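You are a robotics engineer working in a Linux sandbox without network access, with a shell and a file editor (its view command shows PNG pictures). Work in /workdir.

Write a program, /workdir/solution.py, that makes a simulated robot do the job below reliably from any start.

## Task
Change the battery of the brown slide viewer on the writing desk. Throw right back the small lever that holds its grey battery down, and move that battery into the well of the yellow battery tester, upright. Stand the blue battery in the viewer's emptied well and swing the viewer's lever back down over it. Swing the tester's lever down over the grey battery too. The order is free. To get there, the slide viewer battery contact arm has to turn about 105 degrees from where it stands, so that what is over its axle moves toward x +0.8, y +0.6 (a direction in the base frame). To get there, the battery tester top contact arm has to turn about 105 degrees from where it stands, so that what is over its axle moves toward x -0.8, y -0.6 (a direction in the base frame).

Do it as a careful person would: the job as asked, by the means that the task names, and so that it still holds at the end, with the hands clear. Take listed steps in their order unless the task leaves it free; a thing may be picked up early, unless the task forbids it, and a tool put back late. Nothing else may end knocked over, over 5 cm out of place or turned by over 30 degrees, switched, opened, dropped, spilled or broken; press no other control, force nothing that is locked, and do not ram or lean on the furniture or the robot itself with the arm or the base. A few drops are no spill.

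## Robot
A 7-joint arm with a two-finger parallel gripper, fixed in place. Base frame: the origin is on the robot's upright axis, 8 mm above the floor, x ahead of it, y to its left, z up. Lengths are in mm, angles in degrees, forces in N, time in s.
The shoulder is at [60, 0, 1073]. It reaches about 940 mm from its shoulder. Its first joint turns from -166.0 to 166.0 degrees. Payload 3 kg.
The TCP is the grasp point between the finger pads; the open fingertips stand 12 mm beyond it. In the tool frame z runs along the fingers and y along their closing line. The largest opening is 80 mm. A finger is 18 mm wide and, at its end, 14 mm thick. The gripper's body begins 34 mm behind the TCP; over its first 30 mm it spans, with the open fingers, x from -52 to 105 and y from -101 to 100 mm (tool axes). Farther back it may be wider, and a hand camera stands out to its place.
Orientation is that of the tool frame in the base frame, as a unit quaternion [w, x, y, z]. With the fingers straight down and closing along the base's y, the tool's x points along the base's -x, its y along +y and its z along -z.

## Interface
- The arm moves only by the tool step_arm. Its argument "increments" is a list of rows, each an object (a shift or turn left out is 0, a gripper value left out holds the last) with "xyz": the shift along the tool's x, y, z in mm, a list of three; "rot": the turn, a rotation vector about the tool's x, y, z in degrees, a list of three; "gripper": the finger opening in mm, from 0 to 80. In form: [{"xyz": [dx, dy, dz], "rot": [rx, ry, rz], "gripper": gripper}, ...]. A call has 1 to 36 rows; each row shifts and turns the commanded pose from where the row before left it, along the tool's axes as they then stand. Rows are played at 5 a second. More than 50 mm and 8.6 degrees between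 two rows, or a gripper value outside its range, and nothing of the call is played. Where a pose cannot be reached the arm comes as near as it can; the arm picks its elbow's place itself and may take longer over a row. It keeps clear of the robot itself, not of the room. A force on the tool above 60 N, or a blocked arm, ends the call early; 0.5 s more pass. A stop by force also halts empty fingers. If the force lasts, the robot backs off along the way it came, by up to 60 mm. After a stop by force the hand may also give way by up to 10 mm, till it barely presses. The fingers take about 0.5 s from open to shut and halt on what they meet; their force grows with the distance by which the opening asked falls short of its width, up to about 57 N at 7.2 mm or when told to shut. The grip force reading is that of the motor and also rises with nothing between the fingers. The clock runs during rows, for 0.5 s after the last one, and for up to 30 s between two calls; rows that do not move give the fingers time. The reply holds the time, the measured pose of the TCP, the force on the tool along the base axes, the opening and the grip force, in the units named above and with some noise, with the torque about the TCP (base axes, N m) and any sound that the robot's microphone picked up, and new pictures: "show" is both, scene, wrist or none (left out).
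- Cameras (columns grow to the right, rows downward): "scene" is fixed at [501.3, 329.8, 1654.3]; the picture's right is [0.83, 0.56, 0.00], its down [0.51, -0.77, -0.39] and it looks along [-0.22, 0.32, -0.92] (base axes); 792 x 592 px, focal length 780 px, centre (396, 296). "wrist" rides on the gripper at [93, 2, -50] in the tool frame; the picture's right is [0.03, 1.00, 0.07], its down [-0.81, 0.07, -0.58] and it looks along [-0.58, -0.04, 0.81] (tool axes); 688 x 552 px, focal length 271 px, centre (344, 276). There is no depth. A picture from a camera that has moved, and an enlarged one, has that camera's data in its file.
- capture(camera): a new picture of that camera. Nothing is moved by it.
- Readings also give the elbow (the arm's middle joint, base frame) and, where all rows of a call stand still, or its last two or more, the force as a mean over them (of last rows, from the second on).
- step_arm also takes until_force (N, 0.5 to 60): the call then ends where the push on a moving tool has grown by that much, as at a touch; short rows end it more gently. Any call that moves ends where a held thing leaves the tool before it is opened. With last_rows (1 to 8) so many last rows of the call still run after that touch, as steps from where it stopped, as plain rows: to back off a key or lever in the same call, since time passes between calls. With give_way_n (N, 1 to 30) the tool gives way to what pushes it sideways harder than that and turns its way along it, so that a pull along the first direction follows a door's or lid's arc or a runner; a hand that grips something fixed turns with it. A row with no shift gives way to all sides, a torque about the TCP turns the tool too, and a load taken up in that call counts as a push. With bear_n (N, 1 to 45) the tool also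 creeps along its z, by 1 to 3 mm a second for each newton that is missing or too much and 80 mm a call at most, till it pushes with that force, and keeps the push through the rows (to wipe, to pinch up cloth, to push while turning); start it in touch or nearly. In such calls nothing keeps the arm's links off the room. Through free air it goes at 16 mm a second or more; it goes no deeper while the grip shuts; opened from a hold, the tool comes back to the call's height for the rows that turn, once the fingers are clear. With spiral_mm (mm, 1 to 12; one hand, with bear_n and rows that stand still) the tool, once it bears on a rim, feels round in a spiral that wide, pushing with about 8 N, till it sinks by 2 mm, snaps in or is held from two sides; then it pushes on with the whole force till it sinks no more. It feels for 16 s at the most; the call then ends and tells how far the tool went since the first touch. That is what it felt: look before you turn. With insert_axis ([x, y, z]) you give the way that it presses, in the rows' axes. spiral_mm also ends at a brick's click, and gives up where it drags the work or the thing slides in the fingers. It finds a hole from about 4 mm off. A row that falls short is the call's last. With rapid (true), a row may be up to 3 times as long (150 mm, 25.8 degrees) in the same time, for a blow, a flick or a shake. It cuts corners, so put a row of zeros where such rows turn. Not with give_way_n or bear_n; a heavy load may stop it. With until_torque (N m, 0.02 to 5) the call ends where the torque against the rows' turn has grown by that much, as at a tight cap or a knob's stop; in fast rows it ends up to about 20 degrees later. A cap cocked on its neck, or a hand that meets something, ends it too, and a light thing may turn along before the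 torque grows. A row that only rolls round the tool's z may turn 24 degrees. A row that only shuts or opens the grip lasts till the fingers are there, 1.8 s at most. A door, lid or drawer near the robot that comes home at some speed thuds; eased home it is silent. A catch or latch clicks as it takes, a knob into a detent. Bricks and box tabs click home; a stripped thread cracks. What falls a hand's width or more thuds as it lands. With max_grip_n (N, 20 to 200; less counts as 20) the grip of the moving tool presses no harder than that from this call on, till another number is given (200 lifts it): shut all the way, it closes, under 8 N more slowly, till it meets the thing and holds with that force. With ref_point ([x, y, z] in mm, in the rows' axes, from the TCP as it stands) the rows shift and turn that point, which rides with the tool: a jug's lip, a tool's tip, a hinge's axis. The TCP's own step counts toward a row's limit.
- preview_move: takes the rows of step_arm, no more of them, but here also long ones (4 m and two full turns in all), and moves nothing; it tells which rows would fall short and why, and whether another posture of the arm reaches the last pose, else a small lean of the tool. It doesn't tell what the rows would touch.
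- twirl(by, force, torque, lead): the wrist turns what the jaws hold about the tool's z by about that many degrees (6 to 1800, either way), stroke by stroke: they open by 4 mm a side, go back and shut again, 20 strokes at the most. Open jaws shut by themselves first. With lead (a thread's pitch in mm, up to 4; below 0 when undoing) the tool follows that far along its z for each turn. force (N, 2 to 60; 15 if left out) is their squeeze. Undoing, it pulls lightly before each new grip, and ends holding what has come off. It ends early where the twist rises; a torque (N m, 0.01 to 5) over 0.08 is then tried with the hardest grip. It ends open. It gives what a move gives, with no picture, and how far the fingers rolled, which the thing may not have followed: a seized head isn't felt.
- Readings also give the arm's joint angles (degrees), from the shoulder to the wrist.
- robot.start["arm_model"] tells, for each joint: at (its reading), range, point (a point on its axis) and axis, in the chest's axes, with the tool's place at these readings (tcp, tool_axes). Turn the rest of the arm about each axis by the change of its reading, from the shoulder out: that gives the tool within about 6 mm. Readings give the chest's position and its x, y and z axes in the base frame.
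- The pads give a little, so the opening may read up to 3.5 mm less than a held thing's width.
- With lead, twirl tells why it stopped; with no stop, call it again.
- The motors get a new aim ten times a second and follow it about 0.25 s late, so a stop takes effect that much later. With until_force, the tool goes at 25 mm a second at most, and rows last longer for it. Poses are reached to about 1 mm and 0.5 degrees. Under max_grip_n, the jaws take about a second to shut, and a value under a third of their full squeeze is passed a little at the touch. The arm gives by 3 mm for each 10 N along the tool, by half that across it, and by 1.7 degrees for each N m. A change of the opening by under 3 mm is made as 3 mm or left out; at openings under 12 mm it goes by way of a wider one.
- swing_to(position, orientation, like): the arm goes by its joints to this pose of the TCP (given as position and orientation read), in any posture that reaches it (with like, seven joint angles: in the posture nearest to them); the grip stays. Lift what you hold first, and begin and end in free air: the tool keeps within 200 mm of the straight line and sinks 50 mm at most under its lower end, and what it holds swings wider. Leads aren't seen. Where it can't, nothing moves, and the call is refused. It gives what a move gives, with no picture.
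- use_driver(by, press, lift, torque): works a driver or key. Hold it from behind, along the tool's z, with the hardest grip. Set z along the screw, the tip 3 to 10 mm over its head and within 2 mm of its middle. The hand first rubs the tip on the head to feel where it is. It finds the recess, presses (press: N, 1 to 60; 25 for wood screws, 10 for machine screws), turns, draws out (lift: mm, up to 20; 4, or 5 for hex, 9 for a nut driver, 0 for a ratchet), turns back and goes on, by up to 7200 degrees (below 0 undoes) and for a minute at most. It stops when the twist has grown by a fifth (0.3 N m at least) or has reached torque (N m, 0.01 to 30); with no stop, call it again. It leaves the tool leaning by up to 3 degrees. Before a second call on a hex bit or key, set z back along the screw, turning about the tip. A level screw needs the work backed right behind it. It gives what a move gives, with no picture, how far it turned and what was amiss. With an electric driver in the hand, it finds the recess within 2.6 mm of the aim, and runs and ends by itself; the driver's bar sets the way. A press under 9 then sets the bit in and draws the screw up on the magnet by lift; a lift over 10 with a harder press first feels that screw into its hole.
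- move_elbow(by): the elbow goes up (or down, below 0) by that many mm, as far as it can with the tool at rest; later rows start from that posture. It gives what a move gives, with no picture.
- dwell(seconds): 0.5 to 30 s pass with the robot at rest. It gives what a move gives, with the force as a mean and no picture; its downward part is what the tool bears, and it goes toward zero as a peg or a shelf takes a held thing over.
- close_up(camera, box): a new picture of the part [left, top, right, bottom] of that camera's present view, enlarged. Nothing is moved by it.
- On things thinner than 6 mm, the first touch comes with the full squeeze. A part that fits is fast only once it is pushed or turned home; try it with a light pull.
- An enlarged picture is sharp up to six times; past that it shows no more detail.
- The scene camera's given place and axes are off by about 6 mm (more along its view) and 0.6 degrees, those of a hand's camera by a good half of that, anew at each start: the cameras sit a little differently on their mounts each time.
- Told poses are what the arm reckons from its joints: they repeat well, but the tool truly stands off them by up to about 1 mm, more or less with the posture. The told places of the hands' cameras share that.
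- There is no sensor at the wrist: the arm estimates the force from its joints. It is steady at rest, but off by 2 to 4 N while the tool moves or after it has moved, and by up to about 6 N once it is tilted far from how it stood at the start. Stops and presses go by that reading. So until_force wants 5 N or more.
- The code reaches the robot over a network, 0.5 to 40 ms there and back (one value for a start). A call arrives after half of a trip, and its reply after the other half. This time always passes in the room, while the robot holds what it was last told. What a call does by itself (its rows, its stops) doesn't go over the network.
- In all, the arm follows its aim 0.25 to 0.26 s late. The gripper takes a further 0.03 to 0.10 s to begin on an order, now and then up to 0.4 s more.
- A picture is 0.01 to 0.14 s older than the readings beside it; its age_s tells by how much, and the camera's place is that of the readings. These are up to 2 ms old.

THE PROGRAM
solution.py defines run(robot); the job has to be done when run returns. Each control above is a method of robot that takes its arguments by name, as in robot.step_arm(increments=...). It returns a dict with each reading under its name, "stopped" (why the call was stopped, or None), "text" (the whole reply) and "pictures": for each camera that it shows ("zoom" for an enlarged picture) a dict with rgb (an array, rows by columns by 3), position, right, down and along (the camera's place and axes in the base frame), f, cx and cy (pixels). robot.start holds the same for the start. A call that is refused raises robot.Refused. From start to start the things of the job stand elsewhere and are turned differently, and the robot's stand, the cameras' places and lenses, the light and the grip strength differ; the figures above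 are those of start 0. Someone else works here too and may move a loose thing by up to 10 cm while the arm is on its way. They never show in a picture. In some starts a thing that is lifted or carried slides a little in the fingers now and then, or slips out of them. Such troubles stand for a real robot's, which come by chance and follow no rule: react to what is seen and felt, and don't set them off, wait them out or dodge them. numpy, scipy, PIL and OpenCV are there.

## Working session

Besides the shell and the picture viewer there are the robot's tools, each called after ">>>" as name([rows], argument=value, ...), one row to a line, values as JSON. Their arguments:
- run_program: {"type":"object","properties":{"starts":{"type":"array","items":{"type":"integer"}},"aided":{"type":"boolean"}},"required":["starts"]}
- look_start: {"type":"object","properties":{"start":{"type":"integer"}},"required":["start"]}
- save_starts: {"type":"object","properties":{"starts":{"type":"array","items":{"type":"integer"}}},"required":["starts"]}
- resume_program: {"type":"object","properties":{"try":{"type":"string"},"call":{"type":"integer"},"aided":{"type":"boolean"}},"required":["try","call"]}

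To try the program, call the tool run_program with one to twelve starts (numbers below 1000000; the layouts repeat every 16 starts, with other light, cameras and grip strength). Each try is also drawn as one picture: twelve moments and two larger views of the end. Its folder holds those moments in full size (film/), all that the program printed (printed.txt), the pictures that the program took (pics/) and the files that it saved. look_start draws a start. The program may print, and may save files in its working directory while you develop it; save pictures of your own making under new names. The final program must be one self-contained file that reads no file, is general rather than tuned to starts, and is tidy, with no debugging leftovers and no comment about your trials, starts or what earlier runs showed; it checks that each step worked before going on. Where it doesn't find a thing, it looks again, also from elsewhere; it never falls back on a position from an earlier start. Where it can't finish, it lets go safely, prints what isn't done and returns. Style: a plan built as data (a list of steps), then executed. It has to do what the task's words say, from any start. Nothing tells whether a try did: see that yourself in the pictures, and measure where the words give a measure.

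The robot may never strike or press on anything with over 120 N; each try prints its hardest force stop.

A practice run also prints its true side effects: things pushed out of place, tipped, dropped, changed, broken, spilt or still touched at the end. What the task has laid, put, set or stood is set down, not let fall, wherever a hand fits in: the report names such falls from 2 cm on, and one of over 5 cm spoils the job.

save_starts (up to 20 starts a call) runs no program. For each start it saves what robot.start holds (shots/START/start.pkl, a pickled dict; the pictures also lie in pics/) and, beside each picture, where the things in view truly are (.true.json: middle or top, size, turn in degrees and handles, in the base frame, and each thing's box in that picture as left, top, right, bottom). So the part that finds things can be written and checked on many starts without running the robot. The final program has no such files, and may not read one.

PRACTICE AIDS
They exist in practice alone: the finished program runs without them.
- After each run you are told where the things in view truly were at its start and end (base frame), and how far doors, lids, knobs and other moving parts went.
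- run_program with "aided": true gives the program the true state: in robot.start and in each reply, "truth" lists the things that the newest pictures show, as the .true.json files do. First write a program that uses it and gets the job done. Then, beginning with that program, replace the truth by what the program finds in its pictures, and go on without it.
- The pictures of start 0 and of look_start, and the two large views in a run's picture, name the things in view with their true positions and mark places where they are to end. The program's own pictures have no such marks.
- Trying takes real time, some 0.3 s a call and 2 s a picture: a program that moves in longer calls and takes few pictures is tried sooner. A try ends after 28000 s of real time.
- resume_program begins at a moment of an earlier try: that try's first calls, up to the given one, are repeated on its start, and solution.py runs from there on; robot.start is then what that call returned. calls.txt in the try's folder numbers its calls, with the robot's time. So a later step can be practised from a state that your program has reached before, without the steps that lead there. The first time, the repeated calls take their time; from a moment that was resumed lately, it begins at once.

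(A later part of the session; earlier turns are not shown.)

View /workdir/view/scene0.png

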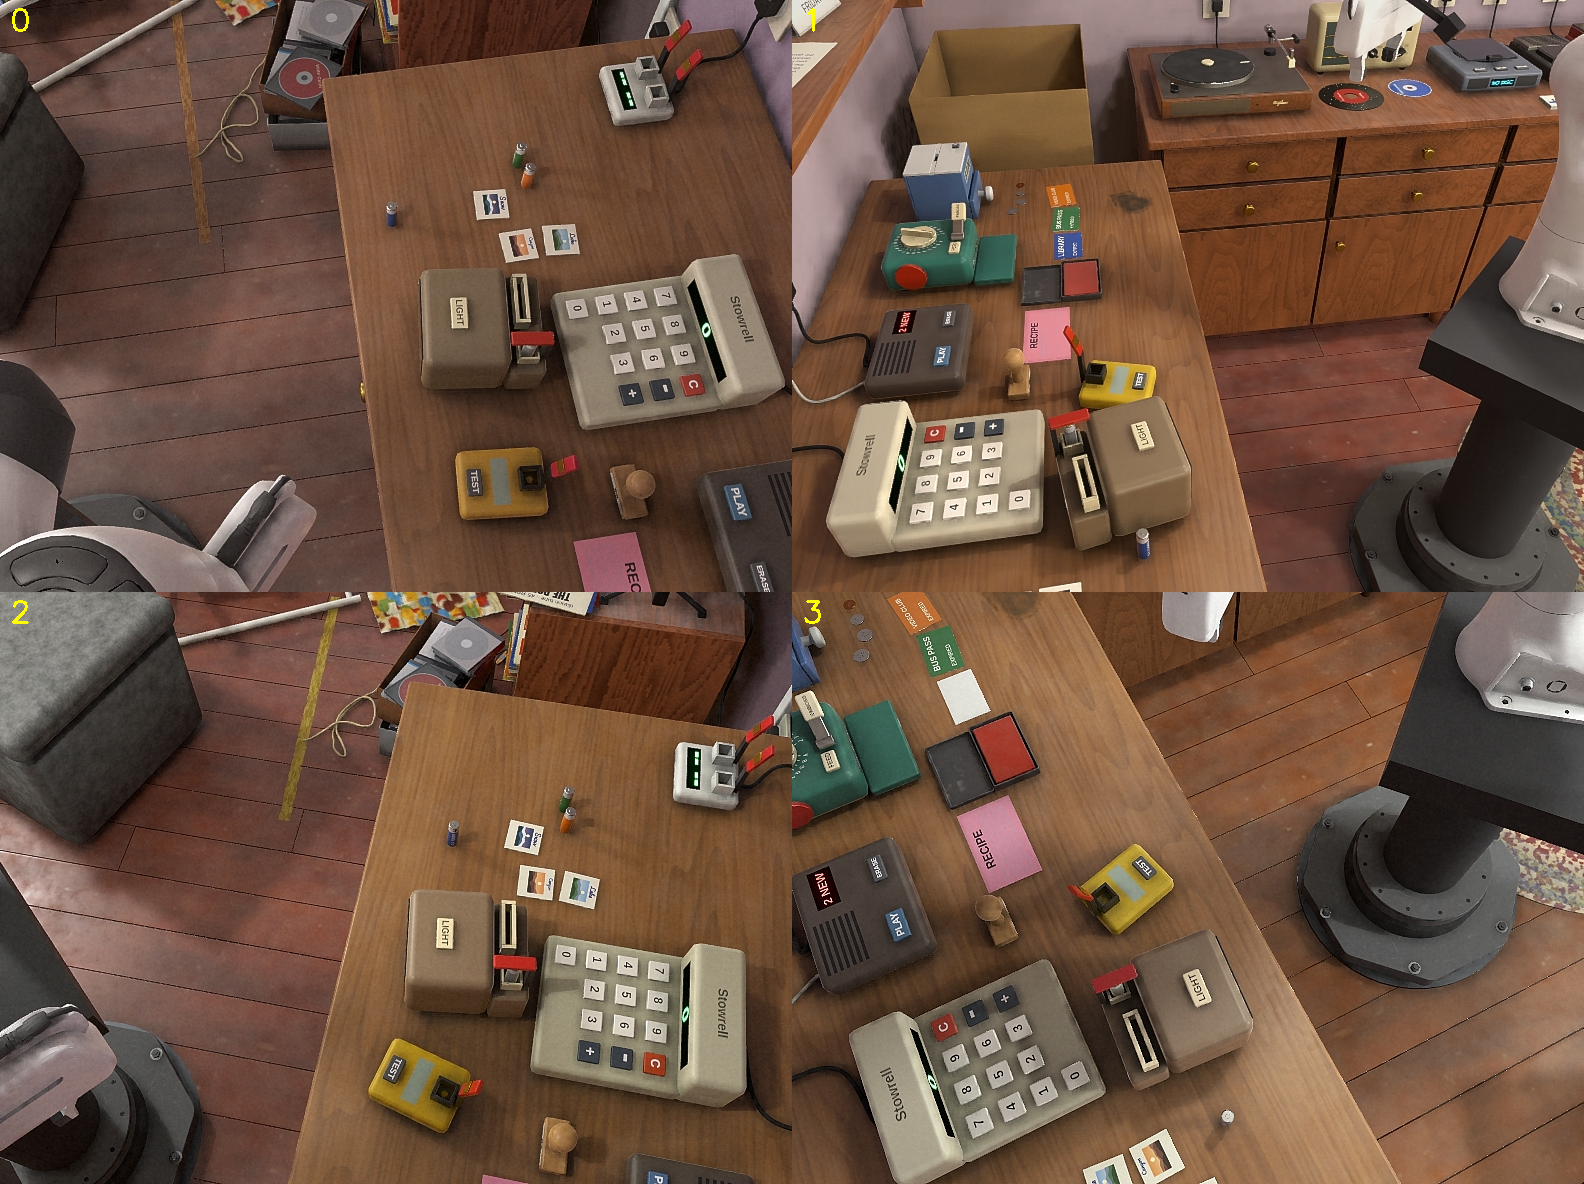

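View /workdir/view/scene1.png

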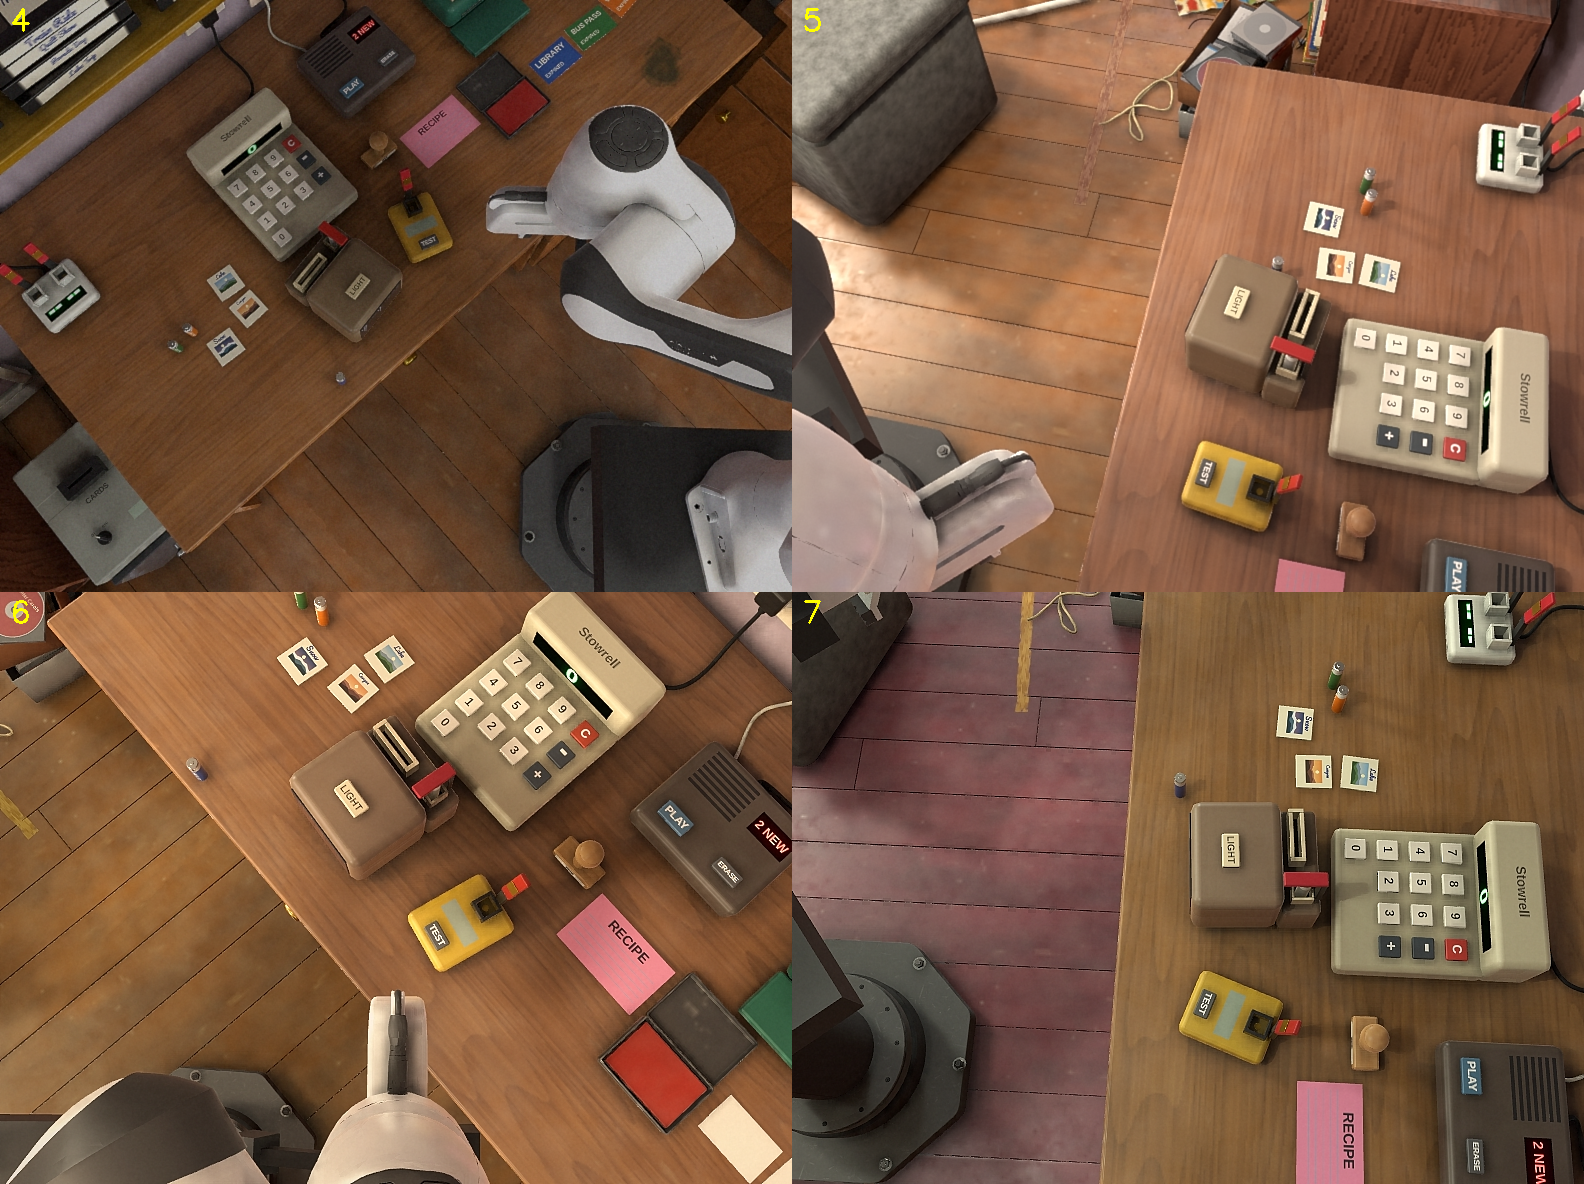

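View /workdir/view/scene2.png

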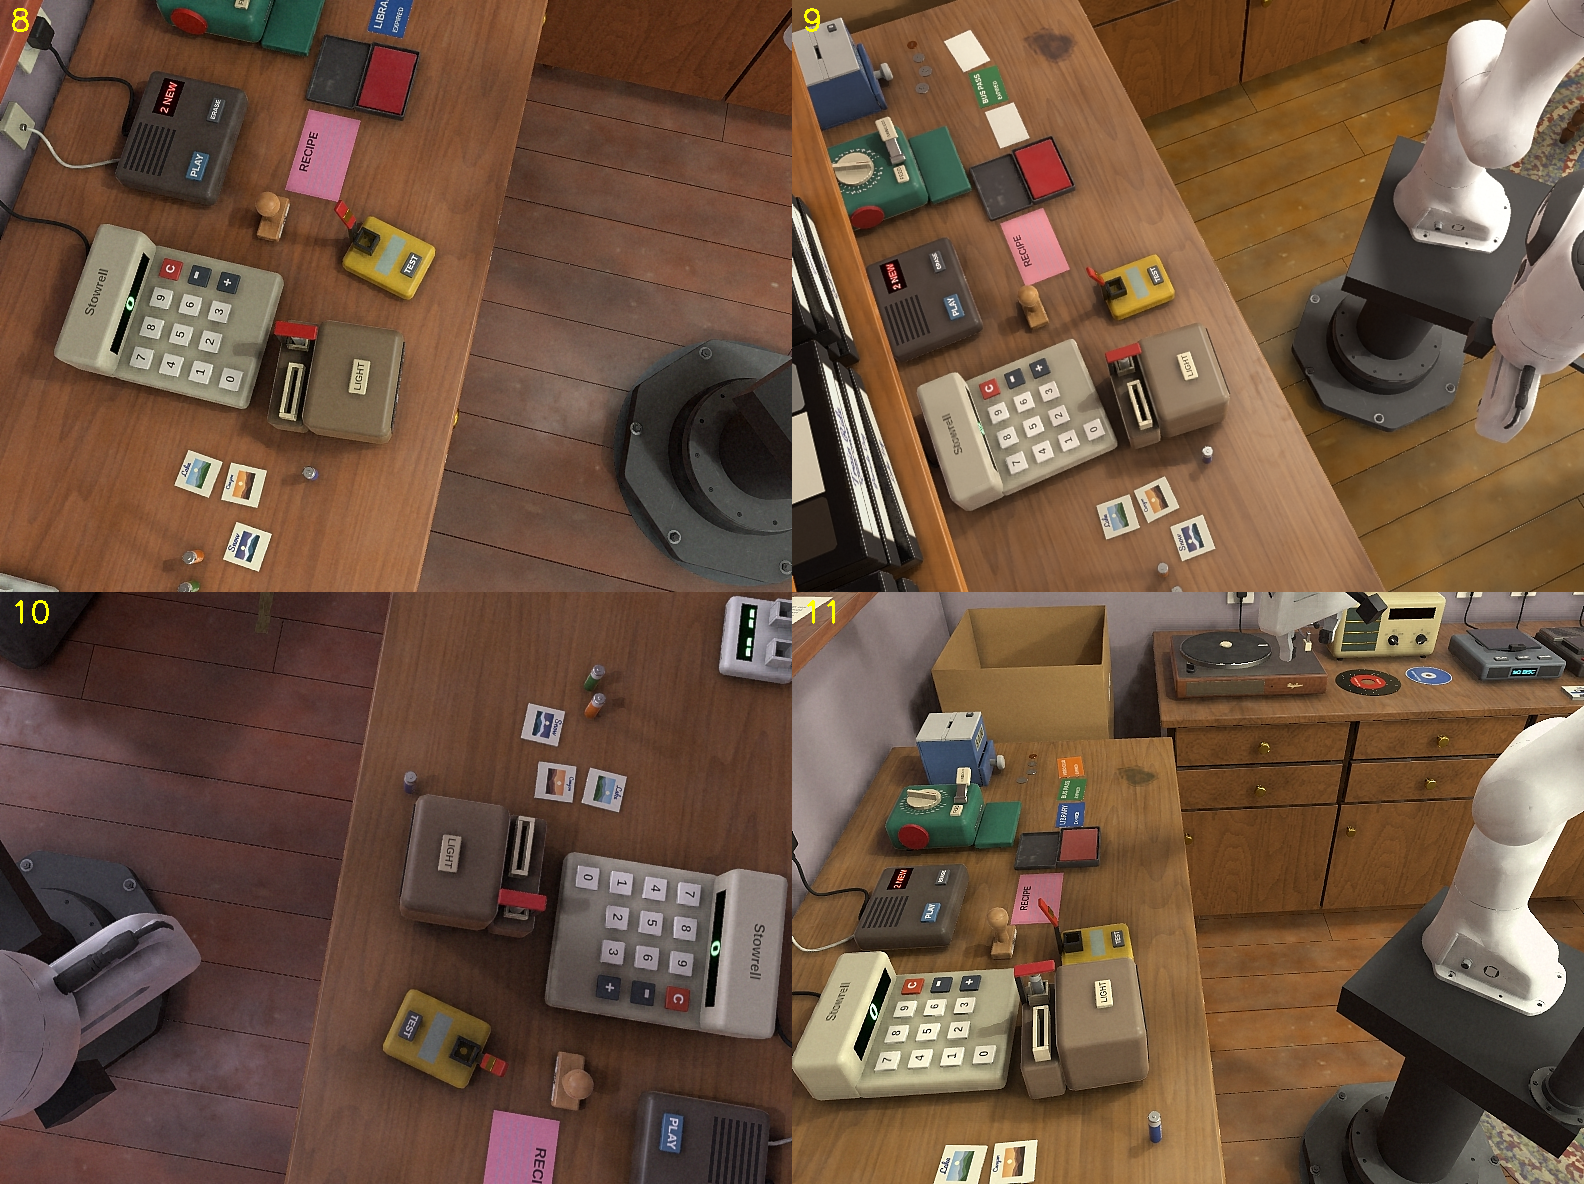

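View /workdir/view/scene3.png

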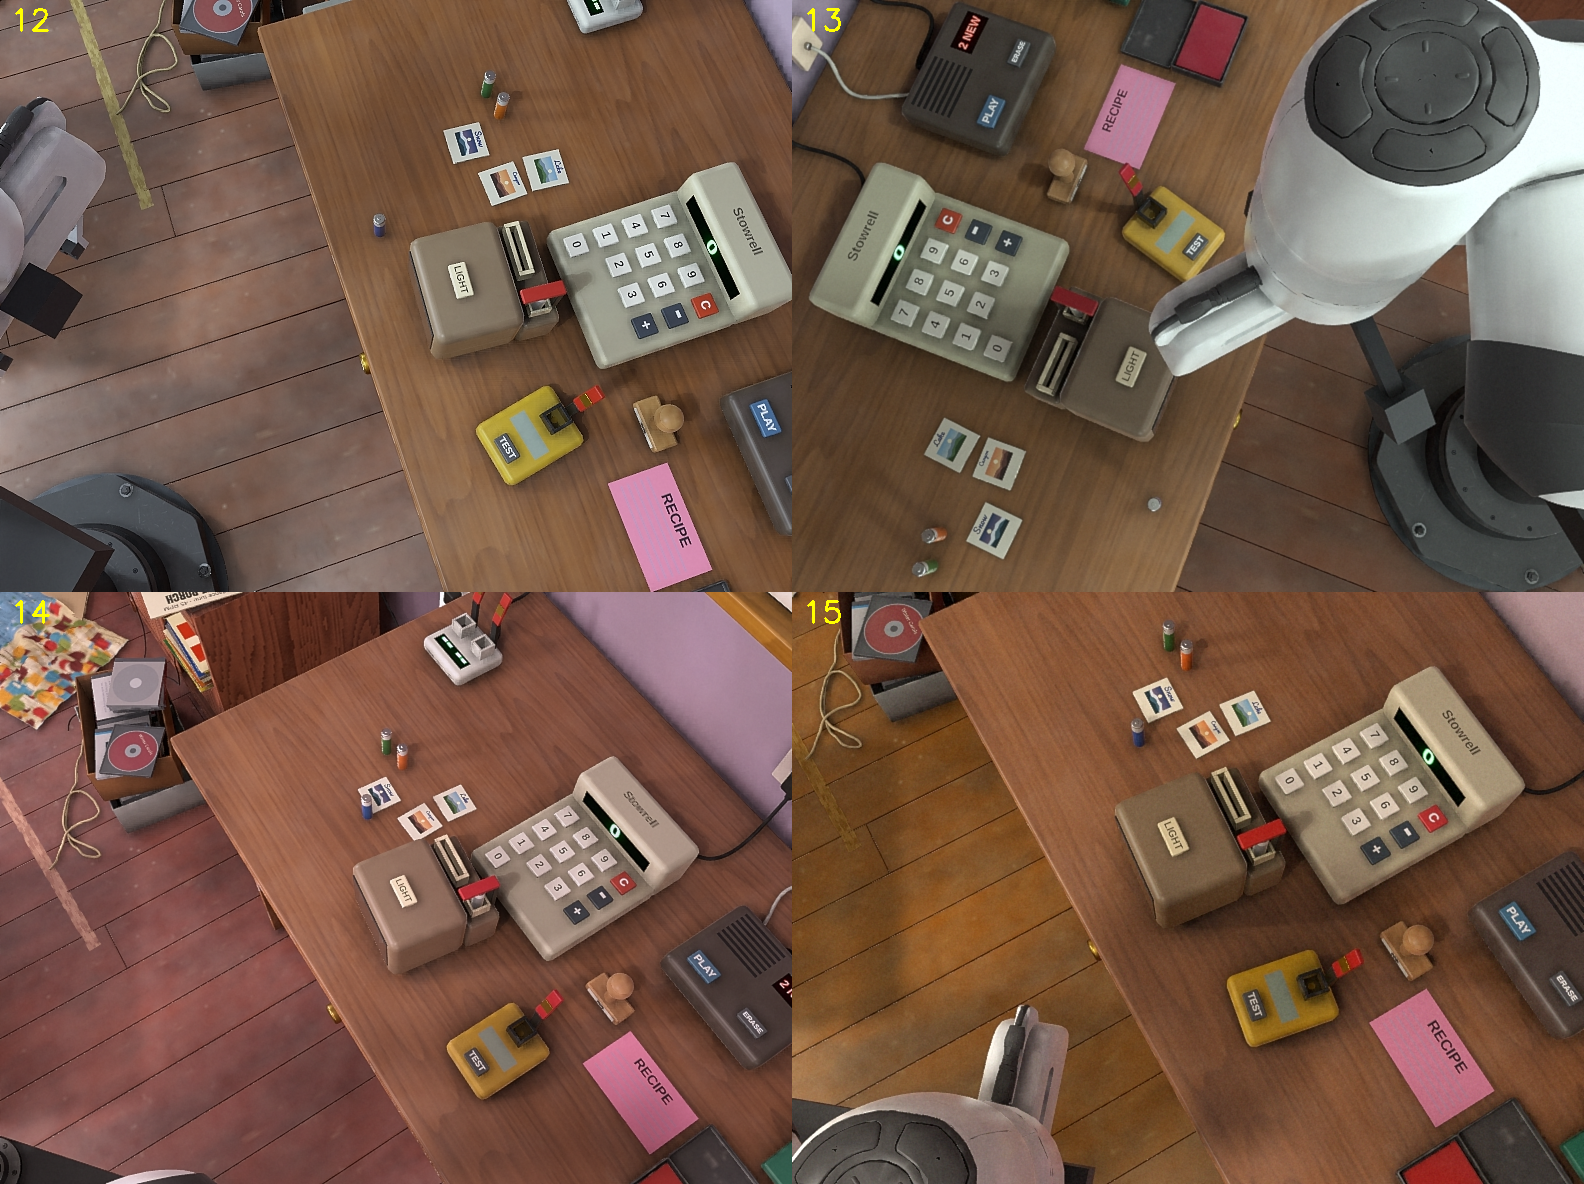

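```bash
cd /workdir; mkdir -p dev; cat > dev/base.py <<'E'
import numpy as np, cv2, pickle, time
from scipy.spatial.transform import Rotation as Rot
Z=np.array([0,0,1.])
def unit(v): v=np.asarray(v,float); return v/np.linalg.norm(v)
def qR(q): return Rot.from_quat([q[1],q[2],q[3],q[0]]).as_matrix()
def rot(axis,deg): return Rot.from_rotvec(unit(axis)*np.radians(deg)).as_matrix()
def down(yaw,pitch=0):
    u=np.array([np.cos(np.radians(yaw)),np.sin(np.radians(yaw)),0]); a=np.cross(Z,u)
    return rot(a,-pitch)@np.column_stack([-u,a,-Z])
class Arm:
    def __init__(s,robot):
        s.r=robot; s.take(robot.start); s.log=[]
        w=robot.start['pictures'].get('wrist') or robot.capture(camera='wrist')['pictures']['wrist']
        s.cp=s.R.T@(w['position']-s.p); s.cR=s.R.T@np.column_stack([w['right'],w['down'],w['along']])
    def take(s,o):
        s.o=o; s.p=np.array(o['position']); s.R=qR(o['orientation']); return o
    def rows(s,poses,step=40,turn=8,grip=None):
        rows=[];p,R=s.p,s.R
        for q,Q in poses:
            rv=Rot.from_matrix(R.T@Q).as_rotvec(degrees=True)
            n=int(max(1,np.ceil(np.linalg.norm(q-p)/step),np.ceil(np.linalg.norm(rv)/turn)))
            d=(q-p)/n
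            for i in range(n):
                row={'xyz':(R.T@d).tolist(),'rot':(rv/n).tolist()}
                if grip is not None: row['gripper']=float(grip)
                rows.append(row); R=R@Rot.from_rotvec(rv/n,degrees=True).as_matrix()
            p=q
        return rows
    def path(s,poses,step=40,turn=8,grip=None,**k):
        rows=s.rows(poses,step,turn,grip)
        for i in range(0,len(rows),36):
            o=s.take(s.r.step_arm(increments=rows[i:i+36],**k))
            if o['stopped']: print('STOP',o['stopped']); break
        print('  t',o['t'],'err',np.round(s.p-poses[-1][0],1),np.round(Rot.from_matrix(s.R.T@poses[-1][1]).as_rotvec(degrees=True),1),'F',o['contact_force'],'w',o['grip_width'],o['finger_force'],'q',o['joint angles'],o.get('sound',''))
        return o
    def go(s,p,R=None,**k): return s.path([(np.asarray(p,float),s.R if R is None else R)],**k)
    def grip(s,w,**k):
        o=s.take(s.r.step_arm(increments=[{'gripper':float(w)}],**k)); print('  grip',w,o['grip_width'],o['finger_force'],o['contact_force'],o['position']); return o
    def view(s,target,yaw,pitch,dist):
        R=down(yaw,pitch); c=target-R@s.cR[:,2]*dist
        return c-R@s.cp,R
    def snap(s,name,box=None,cam='wrist'):
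        o=s.r.capture(camera=cam) if box is None else s.r.close_up(camera=cam,box=[int(b) for b in box])
        pic=list(o['pictures'].values())[0]
        s.log.append((name,pic,{k:v for k,v in s.o.items() if k!='pictures'},{k:v for k,v in o.items() if k!='pictures'})); return pic
    def zoom(s,name,pic,pt,half,cam='wrist'):
        x,y=proj(pic,pt); H,W=pic['rgb'].shape[:2]; hy=half*H/W
        x=np.clip(x,half,W-half);y=np.clip(y,hy,H-hy)
        return s.snap(name,[x-half,y-hy,x+half,y+hy],cam)
    def save(s): pickle.dump(s.log,open('log.pkl','wb'))
def proj(pic,P):
    d=np.asarray(P,float)-pic['position']; z=d@pic['along']
    return np.stack([pic['cx']+pic['f']*(d@pic['right'])/z,pic['cy']+pic['f']*(d@pic['down'])/z],-1)
def things(o):
    t=o['truth']
    return t['things'] if isinstance(t,dict) else t
E
cat > dev/e1.py <<'E'
def run(robot):
    A=Arm(robot); print(robot.start['truth'])
    T=things(robot.start); g=lambda n:[t for t in T if t['name']==n]
    vl=g('slide viewer battery contact arm')[0]; tl=g('battery tester top contact arm')[0]
    blue=min(g('battery'),key=lambda t:t['centre'][2])
    for nm,L,W in (('v',vl,g('slide viewer battery well')[0]),('t',tl,g('battery tester well')[0])):
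        u=np.cross(L['axis'],Z); yaw=np.degrees(np.arctan2(u[1],u[0]))
        c=np.array(W['top'])+[0,0,45]+u*8
        for dy,pt,dist in ((0,0,200),(0,-30,190),(60,0,190),(-60,0,190),(85,20,200)):
            A.go(*A.view(c,yaw+dy,pt,dist))
            p=A.snap(f'{nm}{dy}_{pt}'); A.zoom(f'z{nm}{dy}_{pt}',p,c,85)
    print(A.log[-1][3]); print({k:v for k,v in A.log[-1][1].items() if k!='rgb'},A.log[-1][1]['rgb'].shape)
    A.go(A.p+[0,0,120])
    c=np.array(blue['centre'])
    p,R=A.view(c,45,0,200)
    A.go(p+[0,0,120],R);A.go(p,R)
    p=A.snap('b'); A.zoom('zb',p,c,60)
    for w in (40,14,0):
        A.grip(w); p=A.snap(f'g{w}'); A.zoom(f'zg{w}',p,A.p,100)
    print(A.o['text'])
    A.save()
E
cat dev/base.py dev/e1.py > solution.py
```

```text
(no output)
```

>>> run_program(starts=[0], aided=true)

```text
start 0: the program ran to its end; ended at 38 s after 44 calls; force stops 0; side effects: none; picture: runs/002_start0/film.png
truly, at the start (base frame, mm): slide viewer battery contact arm middle [472.0, 648.0, 846.0], turned to 2.1 degrees (shut 0.0, open 110.0); battery middle [473.0, 649.0, 817.0], turned -55.0 degrees; battery tester well top [549.0, 535.0, 748.0], turned -53.0 degrees; television stand middle [-191.0, 1646.0, 280.0], turned -48.0 degrees; battery tester top contact arm middle [571.0, 551.0, 819.0], turned to 110.0 degrees (shut 0.0, open 110.0); battery middle [225.0, 739.0, 745.0], turned -47.0 degrees; slide viewer battery well top [473.0, 649.0, 793.0], turned -55.0 degrees; battery tester test button middle [499.0, 497.0, 750.0], slid to -0.0 (shut 0.0, open 3.0); battery tester middle [526.0, 518.0, 759.0], turned -53.0 degrees
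truly, at the end (base frame, mm): slide viewer battery contact arm middle [472.0, 648.0, 846.0], turned to 2.1 degrees (shut 0.0, open 110.0); battery middle [473.0, 649.0, 817.0], turned -55.0 degrees; battery tester well top [549.0, 535.0, 748.0], turned -53.0 degrees; television stand middle [-191.0, 1646.0, 280.0], turned -48.0 degrees; battery tester top contact arm middle [571.0, 551.0, 819.0], turned to 110.0 degrees (shut 0.0, open 110.0); battery middle [225.0, 739.0, 745.0], turned -47.0 degrees; slide viewer battery well top [473.0, 649.0, 793.0], turned -55.0 degrees; slide viewer light button middle [387.0, 636.0, 829.0], slid to -0.0 (shut 0.0, open 3.0); photo slide middle [323.0, 836.0, 723.0], turned -52.0 degrees; slide viewer middle [411.0, 652.0, 782.0], turned -55.0 degrees; photo slide middle [386.0, 802.0, 723.0], turned -47.0 degrees; battery middle [347.0, 890.0, 745.0], turned -48.0 degrees; battery middle [320.0, 911.0, 745.0], turned -48.0 degrees; photo slide middle [428.0, 841.0, 723.0], turned -53.0 degrees; adding machine zero button middle [495.0, 746.0, 762.0], slid to -0.0 (shut 0.0, open 3.0); writing desk pencil drawer middle [431.0, 644.0, 632.0], slid to 0.0 (shut 0.0, open 277.0)
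truly, parts that move: slide viewer battery contact arm turns from 0 (shut) to 110 (open) degrees: 2.1 at the start, 2.1 to 2.1 on the way, 2.1 at the end; battery tester top contact arm turns from 0 (shut) to 110 (open) degrees: 110 at the start, 110 to 110 on the way, 110 at the end; battery tester test button slides from 0 (shut) to 3 (open) mm: -0 at the start, -0 to -0 on the way, -0 at the end; slide viewer light button slides from 0 (shut) to 3 (open) mm: -0 at the start, -0 to -0 on the way, -0 at the end; adding machine zero button slides from 0 (shut) to 3 (open) mm: -0 at the start, -0 to -0 on the way, -0 at the end; adding machine two button slides from 0 (shut) to 3 (open) mm: -0 at the start, -0 to -0 on the way, -0 at the end; adding machine three button slides from 0 (shut) to 3 (open) mm: -0 at the start, -0 to -0 on the way, -0 at the end; adding machine one button slides from 0 (shut) to 3 (open) mm: -0 at the start, -0 to -0 on the way, -0 at the end
tre': [653.0, 591.0, 759.0], 'size': [60.0, 30.0, 75.0], 'yaw': -48.0, 'tilt': 0, 'foot_top_z': [721.0, 796.0], 'handles': [[653.0, 591.0, 780.0]]}, {'name': 'index card', 'centre': [695.0, 487.0, 722.0], 'size': [122.0, 73.0, 2.0], 'yaw': -48.0, 'tilt': 0, 'foot_top_z': [721.0, 723.0]}, {'name': 'adding machine plus button', 'centre': [600.0, 685.0, 762.0], 'handles': [[600.0, 685.0, 764.0]], 'moves': 'slides', 'axis': [0.0, 0.0, -1.0], 'now': -0.0, 'shut_open': [0.0, 3.0]}, {'name': 'slide viewer light button', 'centre': [387.0, 636.0, 829.0], 'handles': [[387.0, 636.0, 832.0]], 'moves': 'slides', 'axis': [0.0, 0.0, -1.0], 'now': -0.0, 'shut_open': [0.0, 3.0]}, {'name': 'answering machine play button', 'centre': [754.0, 637.0, 766.0], 'handles': [[754.0, 637.0, 769.0]], 'moves': 'slides', 'axis': [0.0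, 0.0, -1.0], 'now': -0.0, 'shut_open': [0.0, 3.0]}, {'name': 'adding machine three button', 'centre': [574.0, 713.0, 762.0], 'handles': [[574.0, 713.0, 764.0]], 'moves': 'slides', 'axis': [0.0, 0.0, -1.0], 'now': -0.0, 'shut_open': [0.0, 3.0]}, {'name': 'adding machine minus button', 'centre': [628.0, 710.0, 762.0], 'handles': [[628.0, 710.0, 764.0]], 'moves': 'slides', 'axis': [0.0, 0.0, -1.0], 'now': -0.0, 'shut_open': [0.0, 3.0]}]}
{'position': array([637. , 396.6, 907.3]), 'right': array([-0.8383, -0.5389, -0.0829]), 'down': array([-0.3645,  0.4408,  0.8202]), 'along': array([-0.4054,  0.7178, -0.5661]), 'f': 1095.8, 'cx': 340.0, 'cy': 284.1, 'age_s': 0.12} (552, 688, 3)
  t 30.6 err [ 0.8 -0.1  0.1] [ 0.1  0.  -0.3] F [-1.4, 0.5, 0.0] w 80.0 0.3 q [6.1, 38.9, 42.9, 84.7, -6.6, 61.1, -78.1] 
  t 33.6 err [ 0.   0.3 -0.5] [-0.  -0.3 -0.1] F [-0.4, 1.1, 0.1] w 80.0 0.0 q [62.3, 42.8, 23.9, 72.4, -17.1, 68.4, 41.8] 
  t 34.7 err [-0.6  0.4  0.4] [-0.   0.1  0.2] F [-1.0, -0.7, -1.5] w 80.0 0.0 q [63.4, 50.9, 21.2, 76.3, -19.8, 56.3, 43.2] 
  grip 40 40.0 0.1 [0.2, 0.0, -0.3] [206.2, 726.4, 857.1]
  grip 14 14.0 0.1 [0.2, 0.0, -0.3] [206.2, 726.4, 857.1]
  grip 0 0.0 43.7 [0.2, 0.0, -0.3] [206.2, 726.4, 857.2]
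t: 37.8
position: [206.2, 726.4, 857.2]
orientation: [0.001, -0.384, 0.923, -0.001]
contact_force: [0.2, 0.0, -0.3]
mean force: [0.22, 0.0, -0.29]
torque: [0.01, 0.0, -0.1]
grip_width: 0.0
finger_force: 43.7
joint angles: [63.4, 51.1, 21.2, 76.1, -19.8, 56.4, 43.2]
elbow: [165.0, 276.0, 1212.0]
joints allow a turn about the tool's z of: [100.0, -270.0]
chest position: [0.1, -0.0, 1073.0]
chest axes: [[1.0, 0.0, 0.0], [0.0, 1.0, 0.0], [0.0, 0.0, 1.0]]
```

```bash
cd /workdir; ls runs runs/002_start0; grep '^  t' runs/002_start0/printed.txt; cat > dev/show.py <<'E'
import sys,pickle,numpy as np,cv2
def grid(ims,cols,scale=1.0):
    h=max(i.shape[0] for i in ims);w=max(i.shape[1] for i in ims)
    rows=(len(ims)+cols-1)//cols
    out=np.zeros((rows*h,cols*w,3),np.uint8)
    for k,i in enumerate(ims): out[k//cols*h:k//cols*h+i.shape[0],k%cols*w:k%cols*w+i.shape[1]]=i
    return cv2.resize(out,None,fx=scale,fy=scale,interpolation=cv2.INTER_AREA)
if __name__=='__main__':
    L=pickle.load(open(sys.argv[1]+'/log.pkl','rb'))
    ims=[]
    for n in sys.argv[4:]:
        for e in L:
            if e[0]==n:
                im=e[1]['rgb'][:,:,::-1].copy(); cv2.putText(im,n,(10,30),0,1,(0,255,255),2); ims.append(im)
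    cv2.imwrite('view/a.png',grid(ims,int(sys.argv[2]),float(sys.argv[3])))
E
python3 dev/show.py runs/002_start0 3 0.85 v0_0 zv0_0 zv0_-30 zv60_0 zv-60_0 zv85_20; cp view/a.png view/b.png;  python3 dev/show.py runs/002_start0 3 0.85 t0_0 zt0_0 zt0_-30 zt60_0 zt-60_0 zt85_20
```

```text
runs:
002_start0

runs/002_start0:
calls.txt
film
film.png
log.pkl
pics
printed.txt
solution.py
  t 2.8 err [ 0.6 -0.3  0.5] [-0.2  0.2 -0.1] F [1.1, 0.3, -0.3] w 80.0 0.0 q [50.4, 46.3, 12.0, 67.6, -9.7, 66.9, 27.9] 
  t 4.1 err [-35.2 -24.9   9.4] [ 0.3 21.5 -0.2] F [0.8, -1.3, -0.5] w 80.0 0.1 q [53.1, 66.6, 12.0, 30.2, -7.4, 91.3, 24.3] 
  t 6.3 err [-0.5  0.5  0.3] [-0.2 -0.1  0.3] F [-2.4, 0.1, 0.4] w 80.0 0.1 q [44.1, 48.9, 20.2, 66.0, -16.7, 67.6, -30.9] 
  t 10.2 err [0.3 0.2 1.2] [-0.2  0.  -0.2] F [0.1, -1.6, -0.5] w 80.0 0.1 q [57.9, 52.8, 1.2, 56.3, -1.0, 71.1, 84.4] 
  t 14.6 err [-0.4 -0.2 -0.9] [0.  0.1 0.3] F [0.0, 0.4, -1.8] w 80.0 0.0 q [21.8, 46.9, 37.7, 82.6, -9.6, 50.9, -66.4] 
  t 17.4 err [ 0.3 -0.5 -1.1] [ 0.3 -0.  -0.4] F [-1.5, 0.7, -0.6] w 80.0 0.0 q [38.6, 39.4, 11.7, 86.7, -8.7, 54.7, 16.4] 
  t 18.8 err [-22.2 -15.9   6.6] [ 0.2 13.7 -0.1] F [0.4, -0.7, 0.7] w 80.0 0.1 q [42.8, 67.4, 11.1, 34.9, -6.8, 94.2, 12.4] 
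  t 21.0 err [ 0.4 -0.6 -0.4] [ 0.1 -0.6  0.3] F [-0.4, 1.8, 0.2] w 80.0 0.0 q [30.7, 43.2, 20.7, 83.2, -17.2, 57.1, -41.3] 
  t 24.8 err [-0.1  0.1 -0.2] [ 0.2 -0.3 -0.4] F [-0.5, 0.7, 0.2] w 80.0 0.0 q [48.6, 43.2, 0.2, 80.3, 0.2, 56.4, 72.1] 
  t 29.3 err [-0.2 -0.   0.7] [-0.3 -0.1  0.6] F [-0.3, -0.3, -0.5] w 80.0 0.0 q [8.2, 47.5, 39.0, 89.1, -10.4, 49.2, -79.3] 
  t 30.6 err [ 0.8 -0.1  0.1] [ 0.1  0.  -0.3] F [-1.4, 0.5, 0.0] w 80.0 0.3 q [6.1, 38.9, 42.9, 84.7, -6.6, 61.1, -78.1] 
  t 33.6 err [ 0.   0.3 -0.5] [-0.  -0.3 -0.1] F [-0.4, 1.1, 0.1] w 80.0 0.0 q [62.3, 42.8, 23.9, 72.4, -17.1, 68.4, 41.8] 
  t 34.7 err [-0.6  0.4  0.4] [-0.   0.1  0.2] F [-1.0, -0.7, -1.5] w 80.0 0.0 q [63.4, 50.9, 21.2, 76.3, -19.8, 56.3, 43.2] 
```

View /workdir/view/b.png

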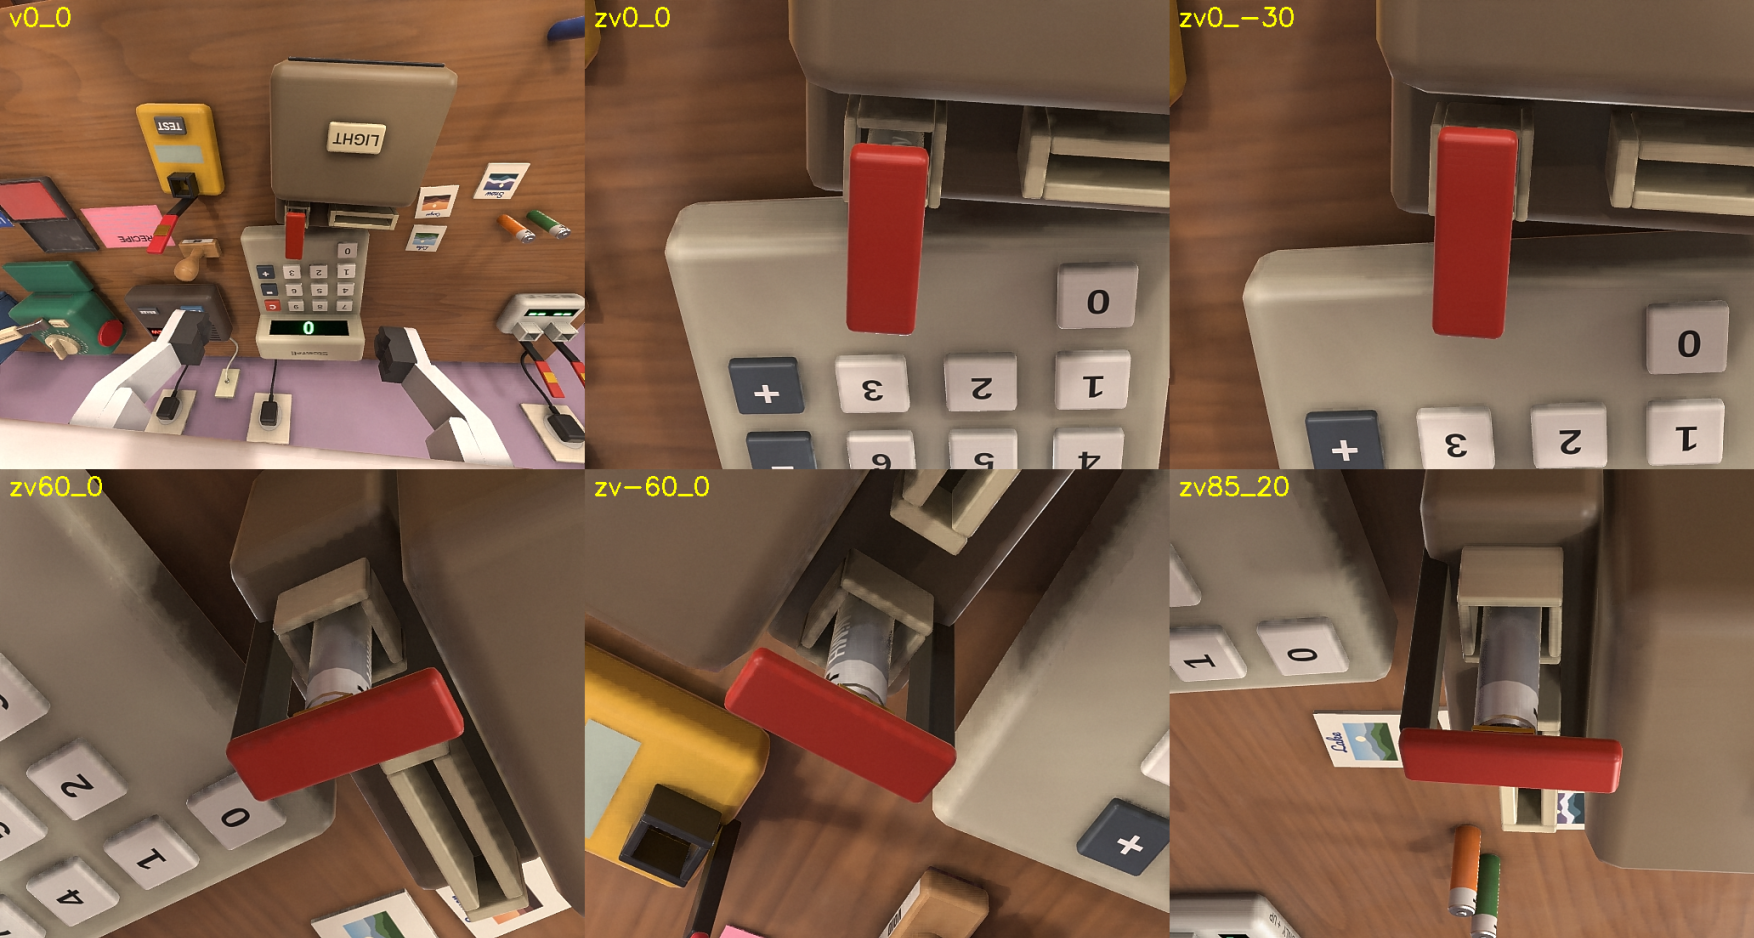

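View /workdir/view/a.png

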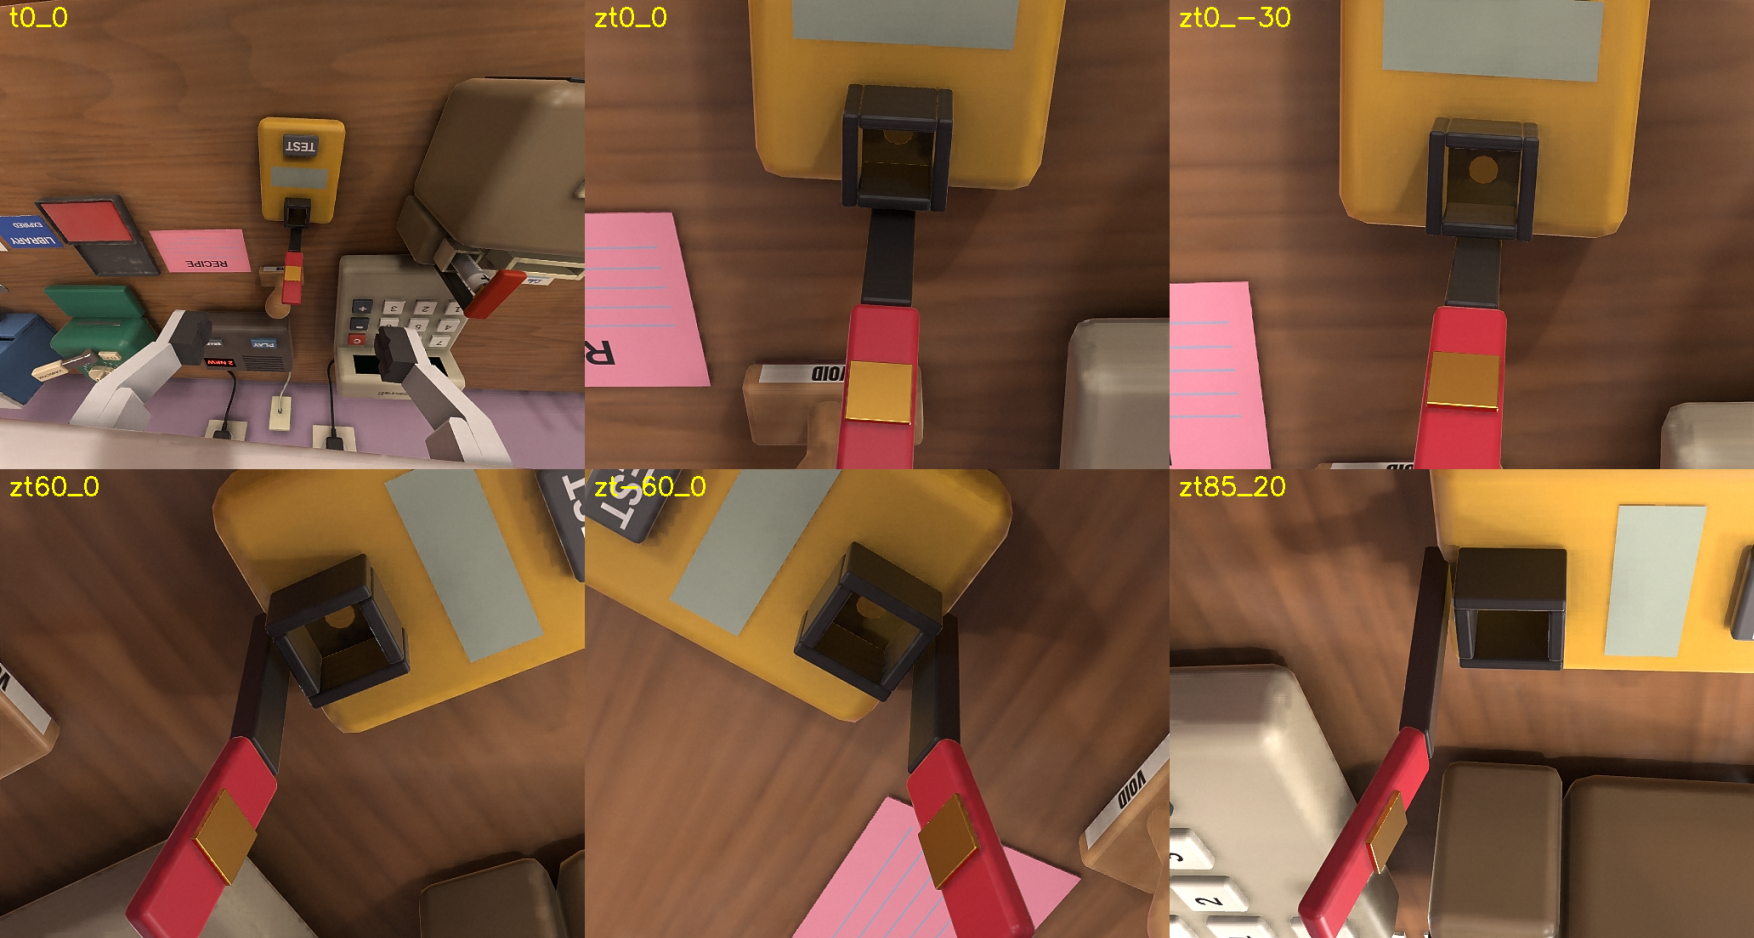

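```bash
cd /workdir; python3 dev/show.py runs/002_start0 3 0.85 b zb g14 zg40 zg14 zg0
```

```text
(no output)
```

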